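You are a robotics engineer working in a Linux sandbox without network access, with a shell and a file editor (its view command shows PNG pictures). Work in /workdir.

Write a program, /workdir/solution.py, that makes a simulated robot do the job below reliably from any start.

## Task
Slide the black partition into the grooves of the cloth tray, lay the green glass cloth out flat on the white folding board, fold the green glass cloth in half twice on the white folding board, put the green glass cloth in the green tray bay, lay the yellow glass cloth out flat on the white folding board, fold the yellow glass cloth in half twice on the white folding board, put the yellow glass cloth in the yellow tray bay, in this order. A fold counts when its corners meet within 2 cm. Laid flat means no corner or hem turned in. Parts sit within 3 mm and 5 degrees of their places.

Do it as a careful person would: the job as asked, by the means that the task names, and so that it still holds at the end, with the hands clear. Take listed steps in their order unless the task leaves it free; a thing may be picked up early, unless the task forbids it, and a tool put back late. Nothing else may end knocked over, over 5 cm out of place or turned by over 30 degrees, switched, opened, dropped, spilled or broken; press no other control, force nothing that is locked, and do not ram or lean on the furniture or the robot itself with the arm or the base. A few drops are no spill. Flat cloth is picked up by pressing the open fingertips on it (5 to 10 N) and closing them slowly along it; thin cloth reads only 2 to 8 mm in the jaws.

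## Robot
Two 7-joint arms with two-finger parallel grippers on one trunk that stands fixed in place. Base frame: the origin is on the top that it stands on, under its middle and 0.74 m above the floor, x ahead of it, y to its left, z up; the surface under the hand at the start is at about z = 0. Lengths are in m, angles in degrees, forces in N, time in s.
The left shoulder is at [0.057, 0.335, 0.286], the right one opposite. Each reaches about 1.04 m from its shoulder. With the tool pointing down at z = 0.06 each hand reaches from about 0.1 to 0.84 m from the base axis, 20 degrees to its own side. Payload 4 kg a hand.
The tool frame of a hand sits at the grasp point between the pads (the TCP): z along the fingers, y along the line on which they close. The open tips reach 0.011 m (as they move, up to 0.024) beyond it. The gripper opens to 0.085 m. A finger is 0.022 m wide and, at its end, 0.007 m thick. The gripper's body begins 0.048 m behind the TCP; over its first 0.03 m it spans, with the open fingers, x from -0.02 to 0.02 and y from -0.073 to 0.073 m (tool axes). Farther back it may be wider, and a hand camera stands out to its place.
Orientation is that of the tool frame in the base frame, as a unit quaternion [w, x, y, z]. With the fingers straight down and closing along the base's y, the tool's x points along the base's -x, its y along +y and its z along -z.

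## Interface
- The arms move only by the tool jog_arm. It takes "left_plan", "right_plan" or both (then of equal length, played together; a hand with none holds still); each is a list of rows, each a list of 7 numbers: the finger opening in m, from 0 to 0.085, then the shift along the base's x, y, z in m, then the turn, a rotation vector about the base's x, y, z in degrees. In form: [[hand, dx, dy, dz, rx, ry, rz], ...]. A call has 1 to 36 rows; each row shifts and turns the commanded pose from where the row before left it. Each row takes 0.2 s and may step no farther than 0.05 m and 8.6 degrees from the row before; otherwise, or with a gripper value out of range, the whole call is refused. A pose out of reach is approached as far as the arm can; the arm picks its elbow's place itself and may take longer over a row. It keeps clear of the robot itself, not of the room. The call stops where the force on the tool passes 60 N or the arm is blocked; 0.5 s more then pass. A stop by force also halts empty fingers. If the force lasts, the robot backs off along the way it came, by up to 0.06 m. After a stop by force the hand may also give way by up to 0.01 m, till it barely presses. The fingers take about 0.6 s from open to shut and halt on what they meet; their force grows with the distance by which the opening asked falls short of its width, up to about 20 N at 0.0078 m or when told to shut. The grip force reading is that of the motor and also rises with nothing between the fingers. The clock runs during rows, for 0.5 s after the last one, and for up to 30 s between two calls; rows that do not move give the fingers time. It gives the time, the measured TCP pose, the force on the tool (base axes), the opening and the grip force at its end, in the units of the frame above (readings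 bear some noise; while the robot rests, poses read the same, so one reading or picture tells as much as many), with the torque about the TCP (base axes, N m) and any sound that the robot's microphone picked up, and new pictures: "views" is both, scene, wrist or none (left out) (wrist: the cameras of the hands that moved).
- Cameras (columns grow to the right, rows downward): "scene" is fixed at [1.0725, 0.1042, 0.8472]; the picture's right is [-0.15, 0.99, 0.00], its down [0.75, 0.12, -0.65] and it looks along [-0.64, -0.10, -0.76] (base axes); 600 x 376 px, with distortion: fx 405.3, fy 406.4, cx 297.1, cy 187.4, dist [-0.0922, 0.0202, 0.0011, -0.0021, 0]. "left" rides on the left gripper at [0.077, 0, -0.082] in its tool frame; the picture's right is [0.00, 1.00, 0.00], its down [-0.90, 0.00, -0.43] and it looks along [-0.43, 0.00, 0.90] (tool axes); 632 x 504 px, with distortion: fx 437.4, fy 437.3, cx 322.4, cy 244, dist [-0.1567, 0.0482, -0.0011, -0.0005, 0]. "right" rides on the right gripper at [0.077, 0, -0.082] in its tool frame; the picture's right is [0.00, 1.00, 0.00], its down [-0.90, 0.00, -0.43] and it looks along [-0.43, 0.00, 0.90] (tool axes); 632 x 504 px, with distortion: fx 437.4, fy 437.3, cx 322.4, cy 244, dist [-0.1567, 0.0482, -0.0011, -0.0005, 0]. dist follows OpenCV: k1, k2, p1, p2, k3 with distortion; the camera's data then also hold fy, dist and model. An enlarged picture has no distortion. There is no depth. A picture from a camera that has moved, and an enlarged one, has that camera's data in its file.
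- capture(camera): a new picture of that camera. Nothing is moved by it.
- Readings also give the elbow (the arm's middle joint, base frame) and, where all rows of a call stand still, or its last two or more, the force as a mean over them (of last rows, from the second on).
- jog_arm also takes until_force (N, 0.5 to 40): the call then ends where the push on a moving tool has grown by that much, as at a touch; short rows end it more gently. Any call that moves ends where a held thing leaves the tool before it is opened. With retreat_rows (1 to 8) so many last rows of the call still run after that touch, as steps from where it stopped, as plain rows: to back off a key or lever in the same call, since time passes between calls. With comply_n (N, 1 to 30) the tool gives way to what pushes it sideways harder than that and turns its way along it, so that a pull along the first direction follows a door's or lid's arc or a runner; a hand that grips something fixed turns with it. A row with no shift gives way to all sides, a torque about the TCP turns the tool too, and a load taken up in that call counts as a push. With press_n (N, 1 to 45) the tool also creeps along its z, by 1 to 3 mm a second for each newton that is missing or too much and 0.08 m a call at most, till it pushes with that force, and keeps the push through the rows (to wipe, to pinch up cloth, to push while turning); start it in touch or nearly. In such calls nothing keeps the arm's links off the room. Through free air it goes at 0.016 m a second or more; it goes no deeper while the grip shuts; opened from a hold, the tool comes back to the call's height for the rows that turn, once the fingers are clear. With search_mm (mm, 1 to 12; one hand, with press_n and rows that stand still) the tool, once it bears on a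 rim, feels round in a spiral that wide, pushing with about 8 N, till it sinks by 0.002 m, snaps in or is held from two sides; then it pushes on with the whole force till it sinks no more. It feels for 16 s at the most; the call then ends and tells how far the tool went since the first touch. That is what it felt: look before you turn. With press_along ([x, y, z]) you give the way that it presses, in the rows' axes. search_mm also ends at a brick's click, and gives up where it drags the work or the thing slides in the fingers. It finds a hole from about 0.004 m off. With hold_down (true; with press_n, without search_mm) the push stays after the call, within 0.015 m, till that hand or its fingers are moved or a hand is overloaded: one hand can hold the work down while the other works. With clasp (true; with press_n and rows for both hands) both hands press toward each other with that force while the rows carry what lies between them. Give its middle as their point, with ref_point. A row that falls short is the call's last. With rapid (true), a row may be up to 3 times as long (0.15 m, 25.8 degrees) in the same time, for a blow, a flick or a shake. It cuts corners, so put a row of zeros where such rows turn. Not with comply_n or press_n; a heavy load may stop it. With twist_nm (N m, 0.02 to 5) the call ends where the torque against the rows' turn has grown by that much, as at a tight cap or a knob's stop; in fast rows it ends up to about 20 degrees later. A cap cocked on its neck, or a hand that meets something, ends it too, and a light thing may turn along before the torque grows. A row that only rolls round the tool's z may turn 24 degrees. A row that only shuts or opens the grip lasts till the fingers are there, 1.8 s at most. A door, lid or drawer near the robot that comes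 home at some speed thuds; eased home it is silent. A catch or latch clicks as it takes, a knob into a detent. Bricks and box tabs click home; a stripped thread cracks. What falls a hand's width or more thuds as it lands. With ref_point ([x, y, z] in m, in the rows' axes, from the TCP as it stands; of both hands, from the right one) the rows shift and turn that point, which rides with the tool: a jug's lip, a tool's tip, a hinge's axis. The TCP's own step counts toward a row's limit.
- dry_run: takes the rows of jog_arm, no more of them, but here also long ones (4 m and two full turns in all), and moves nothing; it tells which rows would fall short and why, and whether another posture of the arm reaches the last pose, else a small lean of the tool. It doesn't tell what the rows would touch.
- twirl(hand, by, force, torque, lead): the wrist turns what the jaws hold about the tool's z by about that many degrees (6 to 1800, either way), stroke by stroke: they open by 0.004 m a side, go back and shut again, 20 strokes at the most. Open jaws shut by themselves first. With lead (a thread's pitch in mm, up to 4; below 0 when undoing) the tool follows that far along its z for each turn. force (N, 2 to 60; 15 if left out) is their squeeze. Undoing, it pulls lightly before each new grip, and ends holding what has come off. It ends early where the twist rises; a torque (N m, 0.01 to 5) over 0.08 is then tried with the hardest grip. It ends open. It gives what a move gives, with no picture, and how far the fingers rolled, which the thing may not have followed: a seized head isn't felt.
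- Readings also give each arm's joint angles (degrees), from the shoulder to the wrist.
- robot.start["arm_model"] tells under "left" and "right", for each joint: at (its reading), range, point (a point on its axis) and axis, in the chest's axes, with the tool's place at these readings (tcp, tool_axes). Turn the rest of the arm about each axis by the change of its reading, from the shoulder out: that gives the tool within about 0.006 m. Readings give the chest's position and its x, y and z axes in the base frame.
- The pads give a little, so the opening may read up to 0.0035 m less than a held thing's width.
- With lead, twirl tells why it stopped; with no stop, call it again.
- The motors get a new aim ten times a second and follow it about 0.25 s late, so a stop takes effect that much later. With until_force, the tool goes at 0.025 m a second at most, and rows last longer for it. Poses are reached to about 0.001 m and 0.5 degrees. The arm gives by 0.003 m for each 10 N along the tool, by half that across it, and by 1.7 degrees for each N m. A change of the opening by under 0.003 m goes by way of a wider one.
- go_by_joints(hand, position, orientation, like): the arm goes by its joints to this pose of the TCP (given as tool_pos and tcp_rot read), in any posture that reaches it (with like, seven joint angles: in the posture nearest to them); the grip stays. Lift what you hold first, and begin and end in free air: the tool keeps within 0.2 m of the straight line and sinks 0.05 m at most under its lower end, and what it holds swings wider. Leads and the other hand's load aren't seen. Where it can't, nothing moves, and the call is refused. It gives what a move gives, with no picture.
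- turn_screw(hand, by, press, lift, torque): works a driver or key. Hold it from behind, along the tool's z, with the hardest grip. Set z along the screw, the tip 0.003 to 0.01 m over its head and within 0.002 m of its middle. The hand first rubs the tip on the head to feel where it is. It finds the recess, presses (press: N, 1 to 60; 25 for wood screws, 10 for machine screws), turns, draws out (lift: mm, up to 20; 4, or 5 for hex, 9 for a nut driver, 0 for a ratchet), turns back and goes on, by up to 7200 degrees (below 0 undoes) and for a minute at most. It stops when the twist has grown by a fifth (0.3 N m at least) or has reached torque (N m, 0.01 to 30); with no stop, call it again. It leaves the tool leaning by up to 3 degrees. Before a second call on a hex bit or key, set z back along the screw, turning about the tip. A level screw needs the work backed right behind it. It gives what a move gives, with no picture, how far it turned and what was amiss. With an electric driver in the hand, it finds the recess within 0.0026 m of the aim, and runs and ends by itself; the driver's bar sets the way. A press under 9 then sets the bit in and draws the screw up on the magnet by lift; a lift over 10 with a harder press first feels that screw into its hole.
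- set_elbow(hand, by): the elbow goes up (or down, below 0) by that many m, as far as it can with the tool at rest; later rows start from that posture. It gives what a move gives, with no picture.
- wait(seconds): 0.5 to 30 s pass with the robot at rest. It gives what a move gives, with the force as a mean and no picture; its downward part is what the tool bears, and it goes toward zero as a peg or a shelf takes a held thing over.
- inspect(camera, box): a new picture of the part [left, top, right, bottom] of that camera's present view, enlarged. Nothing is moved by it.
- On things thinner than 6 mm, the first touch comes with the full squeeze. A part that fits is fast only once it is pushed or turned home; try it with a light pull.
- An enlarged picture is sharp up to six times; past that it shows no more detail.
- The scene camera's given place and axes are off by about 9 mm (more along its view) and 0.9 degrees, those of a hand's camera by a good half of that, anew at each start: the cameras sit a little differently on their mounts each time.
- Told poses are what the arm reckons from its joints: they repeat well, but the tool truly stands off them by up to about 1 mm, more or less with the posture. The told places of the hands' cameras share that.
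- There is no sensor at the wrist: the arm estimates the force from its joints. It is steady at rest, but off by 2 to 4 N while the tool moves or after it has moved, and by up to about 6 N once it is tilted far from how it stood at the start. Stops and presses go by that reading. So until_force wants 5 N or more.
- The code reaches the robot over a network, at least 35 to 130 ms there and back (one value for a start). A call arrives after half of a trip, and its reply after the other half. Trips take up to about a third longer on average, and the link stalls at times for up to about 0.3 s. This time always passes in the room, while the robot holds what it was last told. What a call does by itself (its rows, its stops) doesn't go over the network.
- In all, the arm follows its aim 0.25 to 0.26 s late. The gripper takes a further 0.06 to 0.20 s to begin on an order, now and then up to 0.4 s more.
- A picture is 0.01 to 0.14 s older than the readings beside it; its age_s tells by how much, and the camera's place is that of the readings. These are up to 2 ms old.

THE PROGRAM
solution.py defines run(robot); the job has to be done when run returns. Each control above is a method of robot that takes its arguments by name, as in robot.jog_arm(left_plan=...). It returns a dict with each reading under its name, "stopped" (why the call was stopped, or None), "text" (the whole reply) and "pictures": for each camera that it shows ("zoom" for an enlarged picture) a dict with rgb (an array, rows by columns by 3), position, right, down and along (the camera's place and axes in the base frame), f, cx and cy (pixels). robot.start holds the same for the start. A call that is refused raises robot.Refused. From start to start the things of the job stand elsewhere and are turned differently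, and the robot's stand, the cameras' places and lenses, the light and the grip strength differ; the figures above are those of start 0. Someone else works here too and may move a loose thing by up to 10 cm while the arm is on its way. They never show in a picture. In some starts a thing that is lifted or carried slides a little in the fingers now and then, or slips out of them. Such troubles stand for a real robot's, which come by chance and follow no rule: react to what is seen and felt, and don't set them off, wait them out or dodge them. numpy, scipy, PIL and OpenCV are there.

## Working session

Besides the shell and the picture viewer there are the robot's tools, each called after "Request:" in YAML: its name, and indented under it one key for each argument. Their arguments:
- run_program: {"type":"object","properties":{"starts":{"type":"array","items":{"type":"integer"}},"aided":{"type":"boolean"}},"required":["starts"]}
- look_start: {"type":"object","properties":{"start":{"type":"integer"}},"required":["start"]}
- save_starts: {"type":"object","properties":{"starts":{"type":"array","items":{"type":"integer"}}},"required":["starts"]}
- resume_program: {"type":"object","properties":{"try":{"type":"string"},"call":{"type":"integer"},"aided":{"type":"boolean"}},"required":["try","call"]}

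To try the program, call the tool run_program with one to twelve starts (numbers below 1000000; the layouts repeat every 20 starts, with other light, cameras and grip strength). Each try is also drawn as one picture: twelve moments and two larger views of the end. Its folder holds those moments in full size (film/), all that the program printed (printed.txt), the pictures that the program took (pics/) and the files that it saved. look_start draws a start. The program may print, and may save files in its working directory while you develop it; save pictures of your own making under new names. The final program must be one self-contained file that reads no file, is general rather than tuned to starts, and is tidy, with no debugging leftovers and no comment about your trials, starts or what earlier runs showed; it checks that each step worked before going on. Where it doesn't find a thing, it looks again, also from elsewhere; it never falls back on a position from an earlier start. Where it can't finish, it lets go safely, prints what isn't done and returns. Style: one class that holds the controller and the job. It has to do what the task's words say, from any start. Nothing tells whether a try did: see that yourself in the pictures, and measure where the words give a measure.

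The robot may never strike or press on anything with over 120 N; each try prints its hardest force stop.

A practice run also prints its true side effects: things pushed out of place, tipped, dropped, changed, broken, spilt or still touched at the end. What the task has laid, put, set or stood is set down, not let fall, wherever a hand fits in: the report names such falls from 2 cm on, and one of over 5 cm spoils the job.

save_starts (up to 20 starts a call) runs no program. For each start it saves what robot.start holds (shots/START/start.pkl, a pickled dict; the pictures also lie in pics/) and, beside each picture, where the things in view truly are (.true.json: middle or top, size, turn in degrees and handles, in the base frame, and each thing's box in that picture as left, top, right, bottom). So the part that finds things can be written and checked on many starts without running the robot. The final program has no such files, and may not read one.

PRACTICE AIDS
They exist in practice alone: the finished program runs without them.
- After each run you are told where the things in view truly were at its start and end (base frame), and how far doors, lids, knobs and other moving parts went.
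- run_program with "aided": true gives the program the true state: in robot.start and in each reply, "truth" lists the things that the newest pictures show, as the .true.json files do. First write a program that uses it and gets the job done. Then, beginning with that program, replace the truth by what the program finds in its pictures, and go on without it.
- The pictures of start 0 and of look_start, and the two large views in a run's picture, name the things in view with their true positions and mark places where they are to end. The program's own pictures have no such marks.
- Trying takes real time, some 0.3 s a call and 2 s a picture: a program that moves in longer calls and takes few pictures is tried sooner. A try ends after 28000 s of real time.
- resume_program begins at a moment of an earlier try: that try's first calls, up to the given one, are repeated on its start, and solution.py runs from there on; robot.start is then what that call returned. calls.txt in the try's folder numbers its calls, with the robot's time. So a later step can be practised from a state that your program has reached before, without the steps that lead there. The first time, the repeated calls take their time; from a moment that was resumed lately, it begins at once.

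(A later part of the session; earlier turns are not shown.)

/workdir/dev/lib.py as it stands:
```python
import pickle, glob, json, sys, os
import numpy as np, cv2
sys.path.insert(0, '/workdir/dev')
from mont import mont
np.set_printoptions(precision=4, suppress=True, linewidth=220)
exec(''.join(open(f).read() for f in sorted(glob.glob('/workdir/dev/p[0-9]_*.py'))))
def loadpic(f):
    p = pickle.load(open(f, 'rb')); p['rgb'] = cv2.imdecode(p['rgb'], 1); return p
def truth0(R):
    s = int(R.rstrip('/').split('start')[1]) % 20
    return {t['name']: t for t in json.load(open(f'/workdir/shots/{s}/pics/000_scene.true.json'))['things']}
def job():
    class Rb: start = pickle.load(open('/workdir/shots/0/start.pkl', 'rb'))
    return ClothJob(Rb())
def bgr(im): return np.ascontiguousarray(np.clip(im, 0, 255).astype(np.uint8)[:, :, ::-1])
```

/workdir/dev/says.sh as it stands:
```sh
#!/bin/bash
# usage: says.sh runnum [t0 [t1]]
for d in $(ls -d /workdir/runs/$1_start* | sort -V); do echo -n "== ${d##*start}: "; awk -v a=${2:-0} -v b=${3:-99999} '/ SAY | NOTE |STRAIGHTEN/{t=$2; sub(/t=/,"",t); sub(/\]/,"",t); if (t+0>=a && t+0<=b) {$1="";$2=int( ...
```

```bash
cd /workdir/dev; for s in 405 415; do echo "=== $s"; awk '{t=$2; sub(/t=/,"",t); sub(/\]/,"",t); if (t+0>=55 && t+0<=200) print}' /workdir/runs/063_start$s/log.txt | sed "s/'T'.*'el', [^)]*//; s/the commanded pose.*//; s/^\[[0-9]* //" | cut -c1-170 | grep -v "rapid" | head -95; done
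```

```text
=== 405
t=56.6]   pic 16 scene
t=56.6] fit [-0.0034 -0.0015  0.0003 -0.0047  0.0134 -0.0075] 0.69
t=56.6] SAY calib True board [-0.1  1.1] tray [-1.   0.5] edge 0.213 overseen True
t=56.6]   pic 17 scene
t=56.6] fit [0.419  0.4656 0.2588] 0.84
t=60.3]   pic 18 left
t=63.3]   pic 19 left
t=64.8]   pic 20 left
t=64.8] fit [  0.3157   0.3639 -89.8835   0.03     0.       0.    ] 0.29
t=64.8] fit [  0.3252   0.364  -89.8257  -0.0003  73.9567   0.2272] 0.34
t=64.8] fit [  0.3378   0.3709 -77.8531   0.0485  -4.3711  -1.7934] 0.14
t=64.8] fit [  0.3265   0.3836 -93.64     0.0174  -8.1147 -15.0991] 0.25
t=64.8] fit [  0.3153   0.364  -89.8474  -0.0004  73.9826   0.2555] 0.31
t=64.8] fit [  0.2983   0.364  -89.8166  -0.0005  73.9958   0.1508] 0.29
t=69.4]   pic 21 left
t=70.9]   pic 22 left
t=70.9] fit [ 0.2203  0.1794  0.1896  0.03    0.     -0.    ] 0.93
t=70.9] fit [ 0.2024  0.1801  0.3425  0.0095 59.8828 -0.1861] 0.25
t=70.9] SAY plate [0.2203 0.1794 0.1896] standing 0.93 [0.22, 0.18, 0.03]
t=74.0]   pic 23 left
t=75.1]   jog 2 {} ('l', [0.22, 0.18, 0.092, 90.324, 0.081, 0.081], 'F', [1.2, 0.1, 0.8], 'o', 0.0504, )
t=79.5]   jog 1 {'until_force': 8} ('l', [0.221, 0.179, 0.054, 90.0, -0.324, 0.0], 'F', [-0.2, 0.6, -0.3], 'o', 0.0504, )
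t=82.2]   jog 4 {} ('l', [0.221, 0.179, 0.054, 90.081, -0.324, -0.0], 'F', [-0.2, 0.5, -0.1], 'o', 0.0028, )
t=84.2]   jog 3 {} ('l', [0.22, 0.179, 0.085, 90.0, -0.324, 0.0], 'F', [-0.1, -0.4, -0.3], 'o', 0.0028, )
t=86.2]   jog 7 {} ('l', [0.436, 0.186, 0.095, 90.081, -0.162, -0.0], 'F', [0.6, -0.6, 0.3], 'o', 0.0028, )
t=88.6] NOTE ['right hand out of reach, approached as far as the arm can: row 5 (row 5: the arm would meet the other arm; short by 0.007 m and 1.0 degrees)']
t=90.1] NOTE ['right hand out of reach, approached as far as the arm can: row 1 (row 1: the arm would meet the other arm; short by 0.038 m and 6.0 degrees)']
t=90.1]   jog 9 {} ('r', [0.317, -0.11, 0.235, -43.603, 15.264, 0.085], 'F', [0.5, -0.5, -0.8], 'o', 0.0852, )
t=90.1] STRAIGHTEN go_ r
t=90.1] joints [ 40   2 -11 120  16  48  74] -> [-55   6 -42 110   5  64 101] 95.2
t=97.8] NOTE ['right hand out of reach, approached as far as the arm can: row 5 (row 5: the arm would meet the other arm; short by 0.007 m and 1.0 degrees)']
t=98.6] NOTE ['right hand out of reach, approached as far as the arm can: row 1 (row 1: the arm would meet the other arm; short by 0.037 m and 6.0 degrees)']
t=98.6]   jog 9 {} ('r', [0.316, -0.111, 0.235, -43.71, 15.026, -0.206], 'F', [1.7, 0.0, -0.9], 'o', 0.0852, )
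t=98.6]   pic 24 right
t=102.0] fit [ 0.0015  0.0003  0.3306 -0.     -0.    ] 0.35
t=102.0] fit [ 0.0009  0.      2.5574 -0.     -0.    ] 0.4
t=102.0] fit [  0.   0. -20.   0.   0.] 0.0
t=102.0] fit [0.03 0.   0.   0.   0.  ] 0.0
t=102.0] fit [ 0.03  0.   20.    0.    0.  ] 0.0
t=102.0] fit [  0.03   0.   -20.     0.     0.  ] 0.0
t=102.0] fit [-0.0301 -0.0019 -2.3732 -0.0001  0.    ] 0.11
t=102.0] fit [-0.03  0.   20.    0.    0.  ] 0.0
t=102.0] fit [ -0.0315  -0.0137 -17.026   -0.0002   0.0001] 0.14
t=102.0] fit [0.06 0.   0.   0.   0.  ] 0.0
t=102.0] fit [ 0.06  0.   20.    0.    0.  ] 0.0
t=102.0] fit [  0.06   0.   -20.     0.     0.  ] 0.0
t=102.0] fit [-0.0604 -0.003  -8.2857 -0.0001  0.0001] 0.06
t=102.0] fit [ -0.0612  -0.0047 -17.1127  -0.0002   0.0001] 0.06
t=102.0] fit [ -0.0605  -0.003  -10.188   -0.0001   0.0001] 0.08
t=102.0]   pic 25 scene
t=102.0] fit [0.419  0.4656 0.2592] 0.83
t=104.2]   jog 1 {} ('l', [0.436, 0.186, 0.116, 90.162, 0.162, 0.0], 'F', [0.8, 0.0, 0.3], 'o', 0.0028, )
t=106.8]   jog 10 {} ('l', [0.418, 0.465, 0.104, 90.486, 0.0, 0.0], 'F', [1.4, -1.8, -0.9], 'o', 0.0028, )
t=106.8]   pic 26 left
t=106.8] fit [0.4193 0.4662 0.2457] 1.0
t=108.0]   jog 2 {} ('l', [0.419, 0.465, 0.094, 90.0, 0.0, 0.0], 'F', [0.8, -1.4, 0.4], 'o', 0.0, )
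t=109.0] NOTE ['stopped in row 2 (left hand): the held thing left the tool; 
t=109.0]   jog 8 {'until_force': 10} ('l', [0.419, 0.465, 0.091, 90.0, 0.0, 0.0], 'F', [0.2, -1.6, 0.0], 'o', 0.0, )
t=109.0] SAY slid False 0.0
t=112.0]   jog 8 {} ('l', [0.435, 0.187, 0.096, 90.0, 0.081, -0.081], 'F', [0.2, -1.3, -0.9], 'o', 0.0, )
t=114.3] NOTE ['right hand out of reach, approached as far as the arm can: row 5 (row 5: the arm would meet the other arm; short by 0.004 m and 1.0 degrees)']
t=115.8] NOTE ['right hand out of reach, approached as far as the arm can: row 1 (row 1: the arm would meet the other arm; short by 0.037 m and 6.0 degrees)']
t=115.8]   jog 9 {} ('r', [0.316, -0.108, 0.235, -43.238, 15.477, 0.049], 'F', [1.1, 0.2, -0.2], 'o', 0.0852, )
t=115.8] STRAIGHTEN go_ r
t=115.8] joints [-10  10 -69 119  29  52  61] -> [-58   7 -45 110   5  64 100] 118.7
t=121.9] NOTE ['right hand out of reach, approached as far as the arm can: row 6 (row 6: the arm would meet the other arm; short by 0.064 m and 10.0 degrees)']
t=122.7] NOTE ['right hand out of reach, approached as far as the arm can: row 1 (row 1: the arm would meet the other arm; short by 0.037 m and 6.0 degrees)']
t=122.7]   jog 9 {} ('r', [0.317, -0.106, 0.234, -42.872, 15.397, -0.115], 'F', [2.0, 0.4, 0.3], 'o', 0.0852, )
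t=122.7]   pic 27 right
t=126.6] fit [0. 0. 0. 0. 0.] 0.0
t=126.6] fit [ 0.  0. 20.  0.  0.] 0.0
t=126.6] fit [  0.   0. -20.   0.   0.] 0.0
t=126.6] fit [0.03 0.   0.   0.   0.  ] 0.0
t=126.6] fit [ 0.03  0.   20.    0.    0.  ] 0.0
t=126.6] fit [  0.03   0.   -20.     0.     0.  ] 0.0
t=126.6] fit [-0.03  0.    0.    0.    0.  ] 0.0
t=126.6] fit [-0.03  0.   20.    0.    0.  ] 0.0
t=126.6] fit [ -0.03   0.   -20.     0.     0.  ] 0.0
t=126.6] fit [0.06 0.   0.   0.   0.  ] 0.0
t=126.6] fit [ 0.06  0.   20.    0.    0.  ] 0.0
t=126.6] fit [  0.06   0.   -20.     0.     0.  ] 0.0
t=126.6] fit [-0.06  0.    0.    0.    0.  ] 0.0
t=126.6] fit [-0.06  0.   20.    0.    0.  ] 0.0
t=126.6] fit [ -0.06   0.   -20.     0.     0.  ] 0.0
t=126.6] SAY partition False [0.42, 0.464, 0.034]
t=128.1]   jog 2 {} ('l', [0.435, 0.187, 0.096, 90.0, 0.081, -0.081], 'F', [0.0, -0.7, 0.0], 'o', 0.0248, )
t=129.3]   jog 3 {} ('l', [0.434, 0.187, 0.166, 90.0, 0.081, -0.081], 'F', [0.5, -0.8, 0.2], 'o', 0.0248, )
t=129.3]   pic 28 scene
t=129.3] fit [0.4191 0.4656 0.2261] 0.72
t=132.3]   pic 29 left
t=135.0]   pic 30 left
t=136.5]   pic 31 left
t=136.5] fit [  0.3375   0.3697 -84.0345   0.034   -0.      -0.    ] 0.15
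t=136.5] fit [  0.3256   0.3645 -85.8493   0.0095  90.8591 -17.0894] 0.23
t=136.5] fit [  0.3203   0.3769 -94.8443   0.052    0.0368  12.5013] 0.32
=== 415
t=55.6]   pic 19 left
t=57.2]   pic 20 left
t=57.2] fit [  0.4092   0.3132 -89.7611   0.03    -0.      -0.    ] 0.32
t=57.2] fit [  0.4224   0.3122 -90.064   -0.0078  64.6911   0.0223] 0.34
t=57.2] fit [ 0.4423  0.2858 92.9699  0.057  -0.3795 26.4522] 0.15
t=57.2] fit [ 0.4545  0.3041 91.2617  0.0089 14.5121  2.0513] 0.27
t=57.2] fit [  0.485    0.3084 -92.5302   0.0003  64.7192   5.3828] 0.29
t=57.2] fit [  0.4384   0.3138 -90.0838  -0.0028  74.6932   0.0633] 0.37
t=62.5]   pic 21 left
t=64.1]   pic 22 left
t=64.1] fit [ 0.3196  0.1291 -0.1893  0.03    0.     -0.    ] 0.84
t=64.1] fit [ 0.3029  0.1299  0.2638  0.0115 61.0565 -0.8449] 0.26
t=64.1] SAY plate [ 0.3196  0.1291 -0.1893] standing 0.84 [0.32, 0.13, 0.03]
t=67.5]   pic 23 left
t=68.8]   jog 2 {} ('l', [0.319, 0.129, 0.093, 89.676, -0.079, 0.568], 'F', [1.3, 1.2, 0.8], 'o', 0.0505, )
t=71.0]   jog 1 {'until_force': 8} ('l', [0.32, 0.129, 0.052, 90.081, 0.081, -0.243], 'F', [0.2, 0.6, 1.0], 'o', 0.0505, )
t=73.0]   jog 4 {} ('l', [0.32, 0.129, 0.052, 90.081, 0.243, -0.243], 'F', [0.1, 0.4, 0.5], 'o', 0.0027, )
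t=74.3]   jog 3 {} ('l', [0.32, 0.129, 0.085, 90.081, 0.243, -0.243], 'F', [0.6, 0.1, -2.7], 'o', 0.0027, )
t=76.5]   jog 7 {} ('l', [0.535, 0.135, 0.095, 90.081, 0.243, -0.243], 'F', [-0.5, 0.8, 0.4], 'o', 0.0027, )
t=79.3]   pic 24 right
t=82.0] fit [ 0.0003  0.0008  0.1415 -0.0015 -0.001 ] 0.96
t=82.0]   pic 25 scene
t=82.0] fit [ 0.5199  0.4143 -0.002 ] 0.66
t=83.4]   jog 1 {} ('l', [0.535, 0.135, 0.114, 90.162, -0.243, -0.081], 'F', [0.3, 0.8, -1.0], 'o', 0.0027, )
t=86.0]   jog 10 {} ('l', [0.521, 0.413, 0.107, 90.162, 0.812, -0.971], 'F', [2.7, -2.0, 5.1], 'o', 0.0032, )
t=86.0]   pic 26 left
t=86.0] fit [0.5198 0.417  0.0673] 1.0
t=87.5]   jog 2 {} ('l', [0.521, 0.418, 0.092, 90.081, 0.243, 0.405], 'F', [3.5, 1.1, 6.6], 'o', 0.0032, )
t=88.9] NOTE ["stopped in row 4 (left hand): the force on the tool changed by as much as was asked; 
t=88.9]   jog 8 {'until_force': 10} ('l', [0.522, 0.419, 0.089, 89.919, 0.243, 0.567], 'F', [1.1, 0.3, 0.3], 'o', 0.0027, )
t=90.0]   jog 2 {} ('l', [0.521, 0.418, 0.112, 89.919, 0.162, 0.486], 'F', [0.4, -0.1, -2.0], 'o', 0.0027, )
t=90.0] SAY slid False 0.0027
t=92.6]   jog 9 {} ('l', [0.535, 0.134, 0.095, 90.0, 0.162, 0.162], 'F', [0.9, -0.1, -1.1], 'o', 0.0027, )
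t=95.2]   pic 27 right
t=97.8] fit [-0.0018 -0.0067  6.0319 -0.0002  0.011 ] 0.13
t=97.8] fit [-0.0072  0.0044 38.8562 -0.0052  0.0006] 0.2
t=97.8] fit [ 0.0085 -0.0127  1.9013 -0.0003  0.0082] 0.22
t=97.8] fit [ 0.0322  0.0046 -1.3772  0.      0.0001] 0.05
t=97.8] fit [ 0.0177 -0.0214  1.8453  0.0001 -0.0005] 0.28
t=97.8] fit [  0.0418  -0.0275 -16.8623   0.0278   0.0157] 0.06
t=97.8] fit [-0.0492  0.0137  1.4823  0.0005 -0.0005] 0.21
t=97.8] fit [-0.0484 -0.0135 24.2005  0.0006 -0.001 ] 0.12
t=97.8] fit [-0.0481 -0.0236  1.7602  0.     -0.0006] 0.66
t=97.8]   pic 28 scene
t=97.8] fit [ 0.5183  0.4202 -0.1614] 0.51
t=100.8]   jog 1 {} ('l', [0.535, 0.134, 0.115, 90.0, 0.081, 0.243], 'F', [1.3, 0.3, -0.3], 'o', 0.0027, )
t=102.8] NOTE ['stopped in row 7 (left hand): the held thing left the tool; 
t=102.8]   jog 12 {} ('l', [0.527, 0.313, 0.121, 90.324, -0.079, -0.73], 'F', [-0.3, 0.6, -0.3], 'o', 0.0, )
t=102.8] SAY slid False 0.0
t=104.6]   jog 6 {} ('l', [0.535, 0.131, 0.094, 89.919, -0.081, 0.081], 'F', [0.7, 0.7, -0.9], 'o', 0.0, )
t=107.3]   pic 29 right
t=109.8] fit [-0.0002 -0.0129 -1.893  -0.0001 -0.0006] 0.4
t=109.8] fit [ 0.0002 -0.0416 26.2577  0.0616  0.0042] 0.08
t=109.8] fit [-0.0002 -0.0129 -1.8985 -0.0001 -0.0006] 0.4
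t=109.8] fit [ 0.0348 -0.0141 -1.9135 -0.0001 -0.0006] 0.99
t=109.8] SAY partition False [0.534, 0.119, 0.035]
t=111.6]   jog 2 {} ('l', [0.535, 0.132, 0.094, 89.838, -0.081, -0.081], 'F', [0.2, -0.1, 0.2], 'o', 0.0248, )
t=112.9]   jog 3 {} ('l', [0.535, 0.132, 0.164, 89.838, -0.081, -0.081], 'F', [0.9, -0.2, -0.8], 'o', 0.0248, )
t=112.9]   pic 30 scene
t=112.9] fit [ 0.5183  0.4203 -0.1909] 0.5
t=115.8]   pic 31 left
t=118.5]   pic 32 left
t=120.2]   pic 33 left
t=120.2] fit [  0.4472   0.2872 -89.9908   0.03     0.       0.    ] 0.33
t=120.2] fit [  0.4578   0.2557 -89.522    0.0445  71.4777  -1.2405] 0.45
t=120.2] fit [  0.4544   0.2779 -90.9741   0.0343  13.8266   1.8405] 0.3
t=120.2] fit [  0.4539   0.2782 -90.6308   0.0337  13.8355   1.0217] 0.32
t=120.2] fit [  0.4375   0.2643 -80.1922   0.0588  75.1887  32.765 ] 0.31
t=120.2] fit [  0.4442   0.289  -93.2631   0.0272  64.88   -16.1778] 0.19
t=123.6]   pic 34 scene
t=126.9]   pic 35 left
t=128.5]   pic 36 left
t=128.5] fit [ 0.5323  0.1189 -0.1078  0.03    0.     -0.    ] 0.93
t=128.5] fit [ 0.5078  0.1238 -0.1573 -0.0029 67.7882  0.004 ] 0.4
t=128.5] SAY plate [ 0.5323  0.1189 -0.1078] standing 0.93 [0.534, 0.119, 0.035]
t=132.2]   pic 37 left
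t=133.4]   jog 2 {} ('l', [0.532, 0.119, 0.092, 90.162, 0.081, -0.243], 'F', [1.1, 0.4, 0.0], 'o', 0.0505, )
t=135.6]   jog 1 {'until_force': 8} ('l', [0.533, 0.119, 0.053, 89.676, 0.081, -0.081], 'F', [0.2, 0.2, 0.6], 'o', 0.0505, )
t=137.6]   jog 4 {} ('l', [0.532, 0.119, 0.052, 89.676, 0.081, -0.081], 'F', [0.5, 0.9, 0.6], 'o', 0.0027, )
t=138.9]   jog 3 {} ('l', [0.533, 0.119, 0.085, 89.676, 0.08, -0.243], 'F', [0.5, 0.6, -1.6], 'o', 0.0027, )
t=139.7]   jog 1 {} ('l', [0.534, 0.134, 0.095, 90.162, -0.244, 0.405], 'F', [0.7, 0.0, -1.9], 'o', 0.0027, )
t=142.4]   pic 38 right
t=145.6] fit [ 0.0007  0.0069  0.0426 -0.0024 -0.0014] 0.96
t=145.6]   pic 39 scene
t=145.6] fit [ 0.5183  0.4203 -0.1868] 0.5
t=146.9]   jog 1 {} ('l', [0.534, 0.134, 0.115, 90.162, -0.163, 0.486], 'F', [2.2, 1.4, -1.6], 'o', 0.0027, )
t=149.8]   jog 11 {} ('l', [0.52, 0.417, 0.096, 90.0, 0.162, 0.0], 'F', [1.2, 0.1, -0.7], 'o', 0.0027, )
t=149.8]   pic 40 left
t=149.8] fit [ 0.5181  0.4264 -0.2077] 0.37
t=151.5]   jog 2 {} ('l', [0.517, 0.426, 0.087, 90.0, 0.162, 0.0], 'F', [1.0, -0.3, 0.9], 'o', 0.0027, )
t=152.9] NOTE ["stopped in row 4 (left hand): the force on the tool changed by as much as was asked; 
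t=152.9]   jog 9 {'until_force': 10} ('l', [0.519, 0.426, 0.082, 90.0, 0.162, 0.0], 'F', [0.3, -0.2, 0.8], 'o', 0.0027, )
t=154.0]   jog 2 {} ('l', [0.518, 0.426, 0.106, 90.0, 0.162, 0.0], 'F', [0.8, 0.5, -1.8], 'o', 0.0027, )
t=154.0] SAY slid False 0.0027
t=156.4]   jog 9 {} ('l', [0.535, 0.134, 0.094, 89.676, -0.325, -0.161], 'F', [-0.1, 1.1, -1.3], 'o', 0.0027, )
```

```bash
cd /workdir/dev; for f in True False; do echo firm $f; for d in $(grep -l "firm $f" /workdir/runs/063*/log.txt); do grep -hE "SAY (pinch|MISS)" $d; done | awk '{print $4, NF-4}' | sort | uniq -c | tr '\n' ';'; echo; done; ./says.sh 063 | tr ';' '\n' | grep -B1 -A8 "P flat" | grep -E " [gy] 0\.9| [gy] 1\.|P flat|mis|FOLD1" | cut -c1-130 | awk '/P flat/{print prev; print; next} /mis|FOLD1/{print} {prev=$0}' | tr '\n' ';' | sed 's/FOLD1 [TF][a-z]*;/&\n/g'; python3 tags2.py 5 380 zoomfold2 0 999 $(cd ../runs; ls -d 063_start4{04,06,07,08,09,10,12,16})
```

```text
firm True
      1 MISS* 1;      5 MISS* 2;     57 pinch* 1;     33 pinch* 2;      5 pinch*+ 2;
firm False
      6 MISS 1;      5 MISS 2;      2 MISS+ 2;     59 pinch 1;     12 pinch 2;      2 pinch* 2;      1 pinch*+ 2;      2 pinch+ 1;      3 pinch+ 2;      1 pinch++ 1;      1 pinch++ 2;
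 205 g 0.99/1.0 [273 268 273 270] [1 1 1 0] [0.7 1. 1. 1. ] in [-3, -4, 0, -3]; 205 P flat 0:(133 -143 6) 1:(-141 -141 6) 2:(-140 136 12) 3:(131 136 6) |; 217 mis l [4.3 2.5] span 193; 217 mis r [8.4 1.7] span 186; 230 FOLD1 True;
 744 y 0.97/1.0 [267 270 269 277] [5 0 1 2] [0.9 1. 0.9 0.9] in [-2, -3, -3, -2]; 744 P flat 0:(146 -151 10) 1:(149 119 6) 2:(-126 125 8) 3:(-129 -147 14) |; 757 mis l [-0.4 0.4] span 188; 757 mis r [4.7 4.3] span 190; 770 FOLD1 True;
 251 g 0.99/1.0 [273 272 275 273] [5 0 0 2] [0.4 1. 1. 1. ] in [-2, -2, 0, -3]; 251 P flat 0:(135 -144 9) 1:(-140 -136 6) 2:(-137 140 9) 3:(138 128 6) |; 274 mis l [38.9 -7.8] span 156; 276 mis l [22.7 31.8] span 123; 276 FOLD1 False;
 356 g 0.99/1.0 [276 273 277 263] [3 3 1 2] [0.8 1. 1. 0.9] in [-3, -2, 0, -2]; 356 P flat 0:(157 -138 6) 1:(-109 -150 6) 2:(-125 126 10) 3:(150 136 6) |; 368 mis l [-0.6 5.4] span 189; 368 mis r [-0.4 1.4] span 176; 382 FOLD1 True;
 682 y 0.98/1.0 [269 272 272 266] [1 1 2 2] [1. 0.9 0.9 1. ] in [-3, -1, -2, -3]; 682 P flat 0:(122 -139 9) 1:(-151 -134 6) 2:(-148 139 6) 3:(124 131 11) |; 696 mis l [-5.3 1.3] span 185; 696 mis r [-0.2 5.2] span 184; 709 FOLD1 True;
 208 g 0.97/0.97 [270 265 266 265] [5 1 1 1] [0.8 0.7 1. 0.9] in [-3, -1, 0, -1]; 208 P flat 0:(168 -163 6) 1:(-102 -147 6) 2:(-101 121 12) 3:(167 109 7) |; 234 mis l [ 0.2 -0.2] span 190; 234 mis r [ 3.7 -0.5] span 192; 247 FOLD1 True;
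 519 g 0.98/0.98 [271 265 274 269] [5 2 0 3] [0.6 0.7 1. 0.9] in [-2, 0, -4, -4]; 519 P flat 0:(-152 -137 6) 1:(121 -127 6) 2:(112 141 8) 3:(-153 138 6) |; 532 mis l [-2.3 -0.6] span 178; 532 mis r [ 2.6 -3.4] span 187; 546 FOLD1 True;
 708 y 1.00/1.0 [272 279 273 277] [2 3 1 1] [0.8 0.7 1. 1. ] in [-3, 5, -3, -4]; 708 P flat 0:(142 -144 6) 1:(136 123 19) 2:(-139 137 6) 3:(-140 -140 7) |; 738 mis l [-5.7 -1.1] span 195; 738 mis r [ 3.7 -0.8] span 190; 281 g 0.99/1.0 [265 277 275 273] [1 2 1 3] [1. 0.6 1. 0.7] in [-2, -2, -2, -2]; 281 P flat 0:(-152 -137 6) 1:(-153 141 6) 2:(126 139 6) 3:(126 -125 6) |; 306 mis l [0.6 3.4] span 189; 306 mis r [-10. -4.] span 187; 320 FOLD1 True;
 643 y 0.98/1.0 [271 274 269 268] [1 4 2 2] [0. 0.8 0.7 0.6] in [-3, -4, -3, -3]; 643 P flat 0:(-107 -164 8) 1:(-121 105 6) 2:(156 137 6) 3:(169 -137 7) |; 670 mis l [-7.2 0.3] span 187; 670 mis r [-8.6 -4.3] span 189; 684 FOLD1 True;
 189 g 0.98/0.99 [271 266 271 272] [3 2 2 1] [1. 0.8 0.8 0.9] in [-3, -3, -1, -1]; 189 P flat 0:(-132 154 6) 1:(-135 -119 6) 2:(139 -126 6) 3:(139 146 7) |; 216 mis l [ 4.1 -0.2] span 183; 216 mis r [-0.8 -2.1] span 185; 231 FOLD1 True;
 653 y 0.97/1.0 [267 274 275 267] [0 2 4 1] [0.7 1. 0.8 0.5] in [-1, -4, 0, -2]; 653 P flat 0:(-146 -139 6) 1:(131 -123 13) 2:(130 143 6) 3:(-142 136 20) |; 680 mis l [6.7 2.1] span 192; 680 mis r [-2.1 2.1] span 195; 199 g 0.99/1.0 [270 273 275 276] [3 1 2 3] [0.5 1. 0.7 1. ] in [-2, -1, -3, -3]; 199 P flat 0:(-120 156 6) 1:(-130 -120 6) 2:(144 -135 6) 3:(157 136 6) |; 224 mis l [2.3 2.7] span 188; 224 mis r [ 2.7 -4.4] span 190; 443 y 0.99/1.0 [274 272 278 269] [5 1 2 2] [0.5 0.5 1. 1. ] in [-2, -3, -3, -3]; 443 P flat 0:(125 150 6) 1:(-155 139 10) 2:(-151 -136 6) 3:(120 -125 6) |; 468 mis l [-4.5 1.6] span 192; 468 mis r [ 1.2 -2.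 ] span 188; 482 FOLD1 True;
 308 g 1.00/1.0 [272 271 278 270] [1 1 3 0] [0.4 0.8 0.9 1. ] in [0, -1, 0, -2]; 308 P flat 0:(130 -151 10) 1:(-143 -141 6) 2:(-136 137 13) 3:(137 121 7) |; 333 mis l [34. -7.1] span 164; 335 mis l [ 23.6 -56.1] span 128; 335 FOLD1 False;
 417 g 0.99/1.0 [277 268 275 270] [3 0 4 2] [0.6 1. 0.9 1. ] in [-3, -2, -1, -2]; 417 P flat 0:(156 -138 6) 1:(-119 -126 6) 2:(-116 143 11) 3:(156 139 7) |; 441 mis l [-2.4 2.4] span 188; 441 mis r [ 0.3 -0. ] span 191; 786 y 0.99/1.0 [267 271 272 273] [3 1 1 3] [0.8 0.9 1. 1. ] in [-2, 0, -2, -1]; 786 P flat 0:(132 -135 9) 1:(127 131 14) 2:(-150 136 7) 3:(-142 -137 14) |; 815 mis l [29.3 -6.3] span 160; 816 mis l [ 19.5 -55.8] span 126; 816 FOLD1 False;
 915 y 0.98/1.0 [276 270 271 276] [8 1 1 2] [0.8 0.9 1. 1. ] in [-3, -1, -2, -1]; 915 P flat 0:(137 -136 6) 1:(144 139 12) 2:(-130 155 7) 3:(-134 -117 16) |; 940 mis l [-2.5 -5.4] span 190; 940 mis r [ 1.5 -0.3] span 190;
```

View /workdir/pics/m.png

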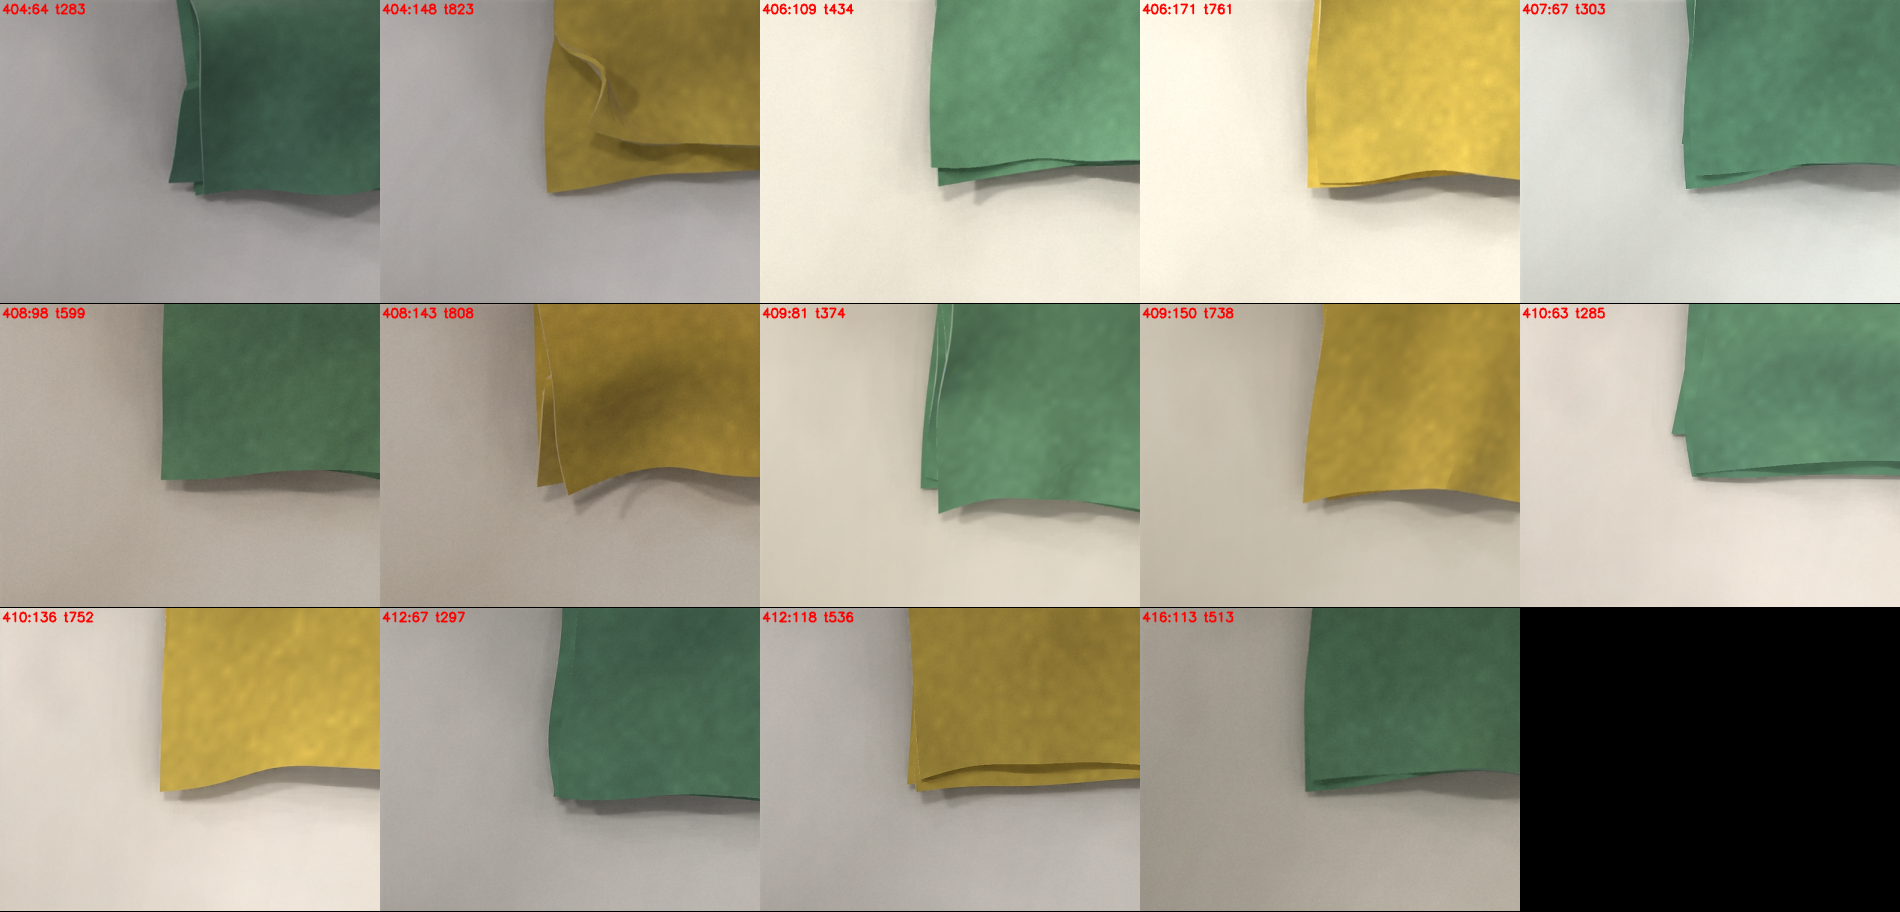

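```bash
cd /workdir/dev; ./says.sh 063 95 | grep -E "== 41[13]" | sed 's/np.float64//g; s/STRAIGHTEN [a-z_]* [lr];//g; s/apex? [^;]*;//g; s/join \[[^]]*\];//g' | cut -c1-4200;  ./says.sh 063 345 | grep -E "== 407" | sed 's/np.float64//g; s/STRAIGHTEN [a-z_]* [lr];//g; s/apex? [^;]*;//g; s/join \[[^]]*\];//g' | cut -c1-3500
```

```text
== 411:  95 partition True [0.52, 0.465, 0.034]; 98 g 0.34/0.36; 109 pinch r2.5; 122  132 pinch l2.5; 132 lay -1; 153  157 g 0.78/0.79; 173 MISS l2.7 r1.3; 182 g 0.78/0.81; 197 pinch+ l3.5 r2.0; 197 lay -1; 218  221 g 0.73/0.75; 237 pinch l2.7 r4.0; 237 lay 1; 255 g 0.63/0.65; 269 pinch l3.5; 282 tail d283 m0.24 a79 [24 51]; 305 pinch l2.5; 316 tail d287 m0.22 a71 [24 30]; 325  328 low agreement 0.34; 328 MISS r52.0; 334 g 0.30/0.32; 347 pinch r4.0; 361 tail d286 m0.38 a97 [87 24]; 369  381 pinch l2.5; 394 tail d258 m0.30 a98 [33 27]; 414 pinch l2.7; 426 tail d300 m0.25 a108 [66 30]; 437 g 0.41/0.44; 441  455 pinch r4.5; 467 tail d217 m0.69 a93 [207 33]; 477  487 pinch l3.2; 499 tail d293 m0.74 a86 [36 39]; 520 pinch l4.5; 532 NOJOIN [ -7 137]; 532 tail d308 m0.71 a80 [186 45]; 532  549 pinch r2.0; 568  577 g 0.40/0.41; 581  590 pinch r2.5; 602 tail d314 m0.25 a108 [48 27]; 612  626 pinch l3.2; 640 tail d308 m0.66 a82 [78 42]; 650  660 pinch r2.7; 673 tail d299 m0.30 a76 [ 45 111]; 683  688 g 0.47/0.49; 700 pinch r2.5; 710  720 pinch l2.5; 720 lay -1; 740 g 0.86/0.87 [243 276 227 309] [35 5 0 6] [0. 1. 0.7 0.1] in [0, -3, -3, 1]; 752 pinch l2.5 r2.7; 752 lay 1; 770 g 0.83/0.85 [215 266 235 270] [11 1 0 3] [0. 0.7 0.7 1. ] in [-3, -2, -1, -1]; 783 pinch l2.0 r3.2; 783 lay -1; 803 g 0.75/0.77; 820 pinch l2.0 r4.7; 820 lay -1; 840 g 0.68/0.7; 851 pinch r2.0; 863  877 pinch l4.7; 877 lay -1; 897 g 0.39/0.4; 909 pinch r4.0; 919 tail d211 m0.22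 a67 [78 30]; 934 MISS l0.8; 943 g 0.39/0.42; 952 CAP;
== 413:  98 partition True [0.521, 0.415, 0.034]; 102 g 0.34/0.36; 116 pinch r2.9; 128 tail d286 m0.99 a86 [93 99]; 150 pinch l3.2; 162 tail d326 m0.60 a77 [ 39 168]; 162  173 pinch r2.5; 189  189  200 MISS r0.0; 210  212 g 0.50/0.5; 224 MISS+ l3.6 r1.1; 233 g 0.46/0.45; 244 pinch++ l3.6; 254 tail d225 m0.41 a70 [54 57]; 270 pinch r3.2; 282 tail d284 m0.99 a90 [75 66]; 292  303 pinch l2.9; 315 tail d307 m0.15 a67 [27 48]; 323 g 0.44/0.47; 333 pinch l2.5; 345 tail d297 m0.54 a77 [42 78]; 354  363 pinch r6.8; 377 tail d313 m0.76 a86 [36 63]; 388  397 pinch l9.7; 411 tail d293 m0.73 a83 [63 36]; 411  422 pinch r2.5; 441  444  444  460 MISS r0.0; 464 NOTE ['right : row 8 (row 8: joint 4 at its end (1 is at the shoulder); short by 0.007 m and 0.0 degrees)']; 465 NOTE ['right : row 2 (row 2: joint 4 at its end (1 is at the shoulder); short by 0.021 m and 0.0 degrees)']; 470 g 0.49/0.53; 482 pinch+ l9.1; 495 tail d275 m0.25 a71 [21 30]; 503  514 pinch r3.2; 527 tail d312 m0.76 a79 [129 144]; 527  543 pinch l2.5; 560  563  563  579 pinch l2.9; 579 lay -1; 596  598 g 0.39/0.42; 613 pinch r2.9; 625 tail d269 m0.88 a82 [135 120]; 625  640 pinch l2.5; 657  660  660  674 pinch l2.5; 674 lay -1; 691 g 0.47/0.5; 706 pinch l4.4; 718 tail d299 m0.33 a79 [ 21 108]; 718  733 pinch r3.6; 750  750  761 MISS r0.8; 772 g 0.35/0.36; 789 pinch+ l3.2; 800 tail d264 m0.43 a94 [33 57]; 810  819 pinch r2.5; 831 tail d300 m0.00 a30 [12 24]; 852 pinch l2.9; 865 tail d334 m0.00 a134 [42 12]; 873 g 0.45/0.48; 883 pinch r3.6; 894 tail d273 m0.23 a111 [ 42 120]; 917 pinch l2.5; 931 tail d328 m0.43 a82 [111 27]; 931  943 pinch r2.5; 960  963  967 CAP;
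== 407:  345 P bay 0:(154 389 7) 1:(150 377 11) 2:(148 374 5) 3:(151 377 7) |; 345 bay max 16 [[-3, -5, -2], [3, 10, 0], [0, -2, 0], [-1, -2, 3]]; 345 walls [0. 0.]; 349 y 0.28/0.3; 363 pinch r2.8; 375  389 pinch l3.1; 389 lay -1; 409 y 0.49/0.52; 425 pinch l7.1 r6.5; 425 lay 1; 443 y 0.49/0.52; 453 pinch r1.9; 464 tail d266 m0.29 a102 [60 18]; 484 pinch l4.0; 497  512 pinch r1.9; 512 lay -1; 533 y 0.62/0.67; 549 pinch l2.5 r1.9; 549 lay 1; 565 y 0.65/0.7; 581 pinch l2.5 r2.5; 581 lay 1; 599 y 0.90/0.94 [256 260 274 228] [8 1 1 7] [0. 0.8 0.8 0.6] in [-3, -3, -3, -1]; 616 MISS l0.0 r2.8; 627 y 0.94/0.98 [266 268 276 245] [ 8 0 4 10] [0.3 0.9 0.9 0. ] in [-3, -2, -3, 0]; 627 drag 1.0; 640 y 0.97/1.0 [268 271 270 267] [1 2 4 9] [0.6 1. 0.9 0. ] in [-3, -2, -3, 0]; 656 NOTE ['stopped in row 2 (right hand): the held thing left the tool']; 656 MISS+ l2.5 r0.0; 665 y 0.93/0.96 [246 259 273 259] [ 0 2 3 10] [0.6 0.8 0.7 0. ] in [-2, -3, -3, 0]; 665 drag 1.0; 678 y 0.96/0.99 [271 272 264 275] [2 1 4 9] [1. 0.9 0.8 0. ] in [0, -3, -3, 0]; 678 drag -1; 690 y 0.98/1.0 [267 273 273 277] [2 1 3 9] [1. 0.6 0.8 0. ] in [0, -2, -3, 0]; 706 pinch++ l2.5 r2.5; 706 lay 1; 725 y 0.91/0.93 [265 182 275 256] [1 1 2 9] [0.5 0. 0.7 0. ] in [-3, -3, -3, 0]; 742 pinch l2.8 r1.9; 742 lay 1; 760 y 0.94/0.97 [268 252 268 264] [1 1 3 9] [0.7 0.9 0.6 0. ] in [-1, -2, -3, 0]; 760 drag -1; 773 y 0.98/1.0 [263 271 275 267] [0 0 3 9] [0.7 1. 0.8 0. ] in [0, -1, -3, 0]; 773 drag 1; 786 y 0.99/1.0 [274 274 270 275] [1 1 3 9] [0.9 0.9 0.8 0. ] in [-1, -1, -3, 0]; 798 pinch l2.5 r1.9; 798 lay 1; 814 y 0.97/1.0 [274 268 276 268] [ 1 1 3 10] [1. 0.5 0.8 0. ] in [-1, 0, -2, 0]; 814 drag -1; 827 y 0.98/1.0 [270 273 276 274] [ 0 1 3 10] [1. 0.5 0.8 0. ] in [-1, -1, -3, 0]; 838 pinch l2.5 r1.9; 838 lay 1; 855 y 0.96/1.0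 [254 242 275 268] [ 1 7 3 10] [1. 0. 0.8 0. ] in [-2, -3, -2, 0]; 855 drag 1.0; 868 y 0.96/0.99 [252 271 275 274] [ 1 16 2 11] [1. 0. 0.5 0. ] in [-1, -3, -2, -1]; 884 pinch l2.5 r1.9; 884 lay 1; 902 y 0.93/0.95 [245 225 266 267] [ 1 1 1 10] [0.5 0. 0.6 0. ] in [-1, 6, -3, -1]; 917 pinch l3.1; 930 tail d270 m0.02 a126 [ 27 147]; 939  949 pinch r2.5; 963 tail d295 m0.91 a90 [ 51 141]; 963  975 pinch l2.5; 994  997  997  1007 MISS l0.0; 1011 CAP;
```

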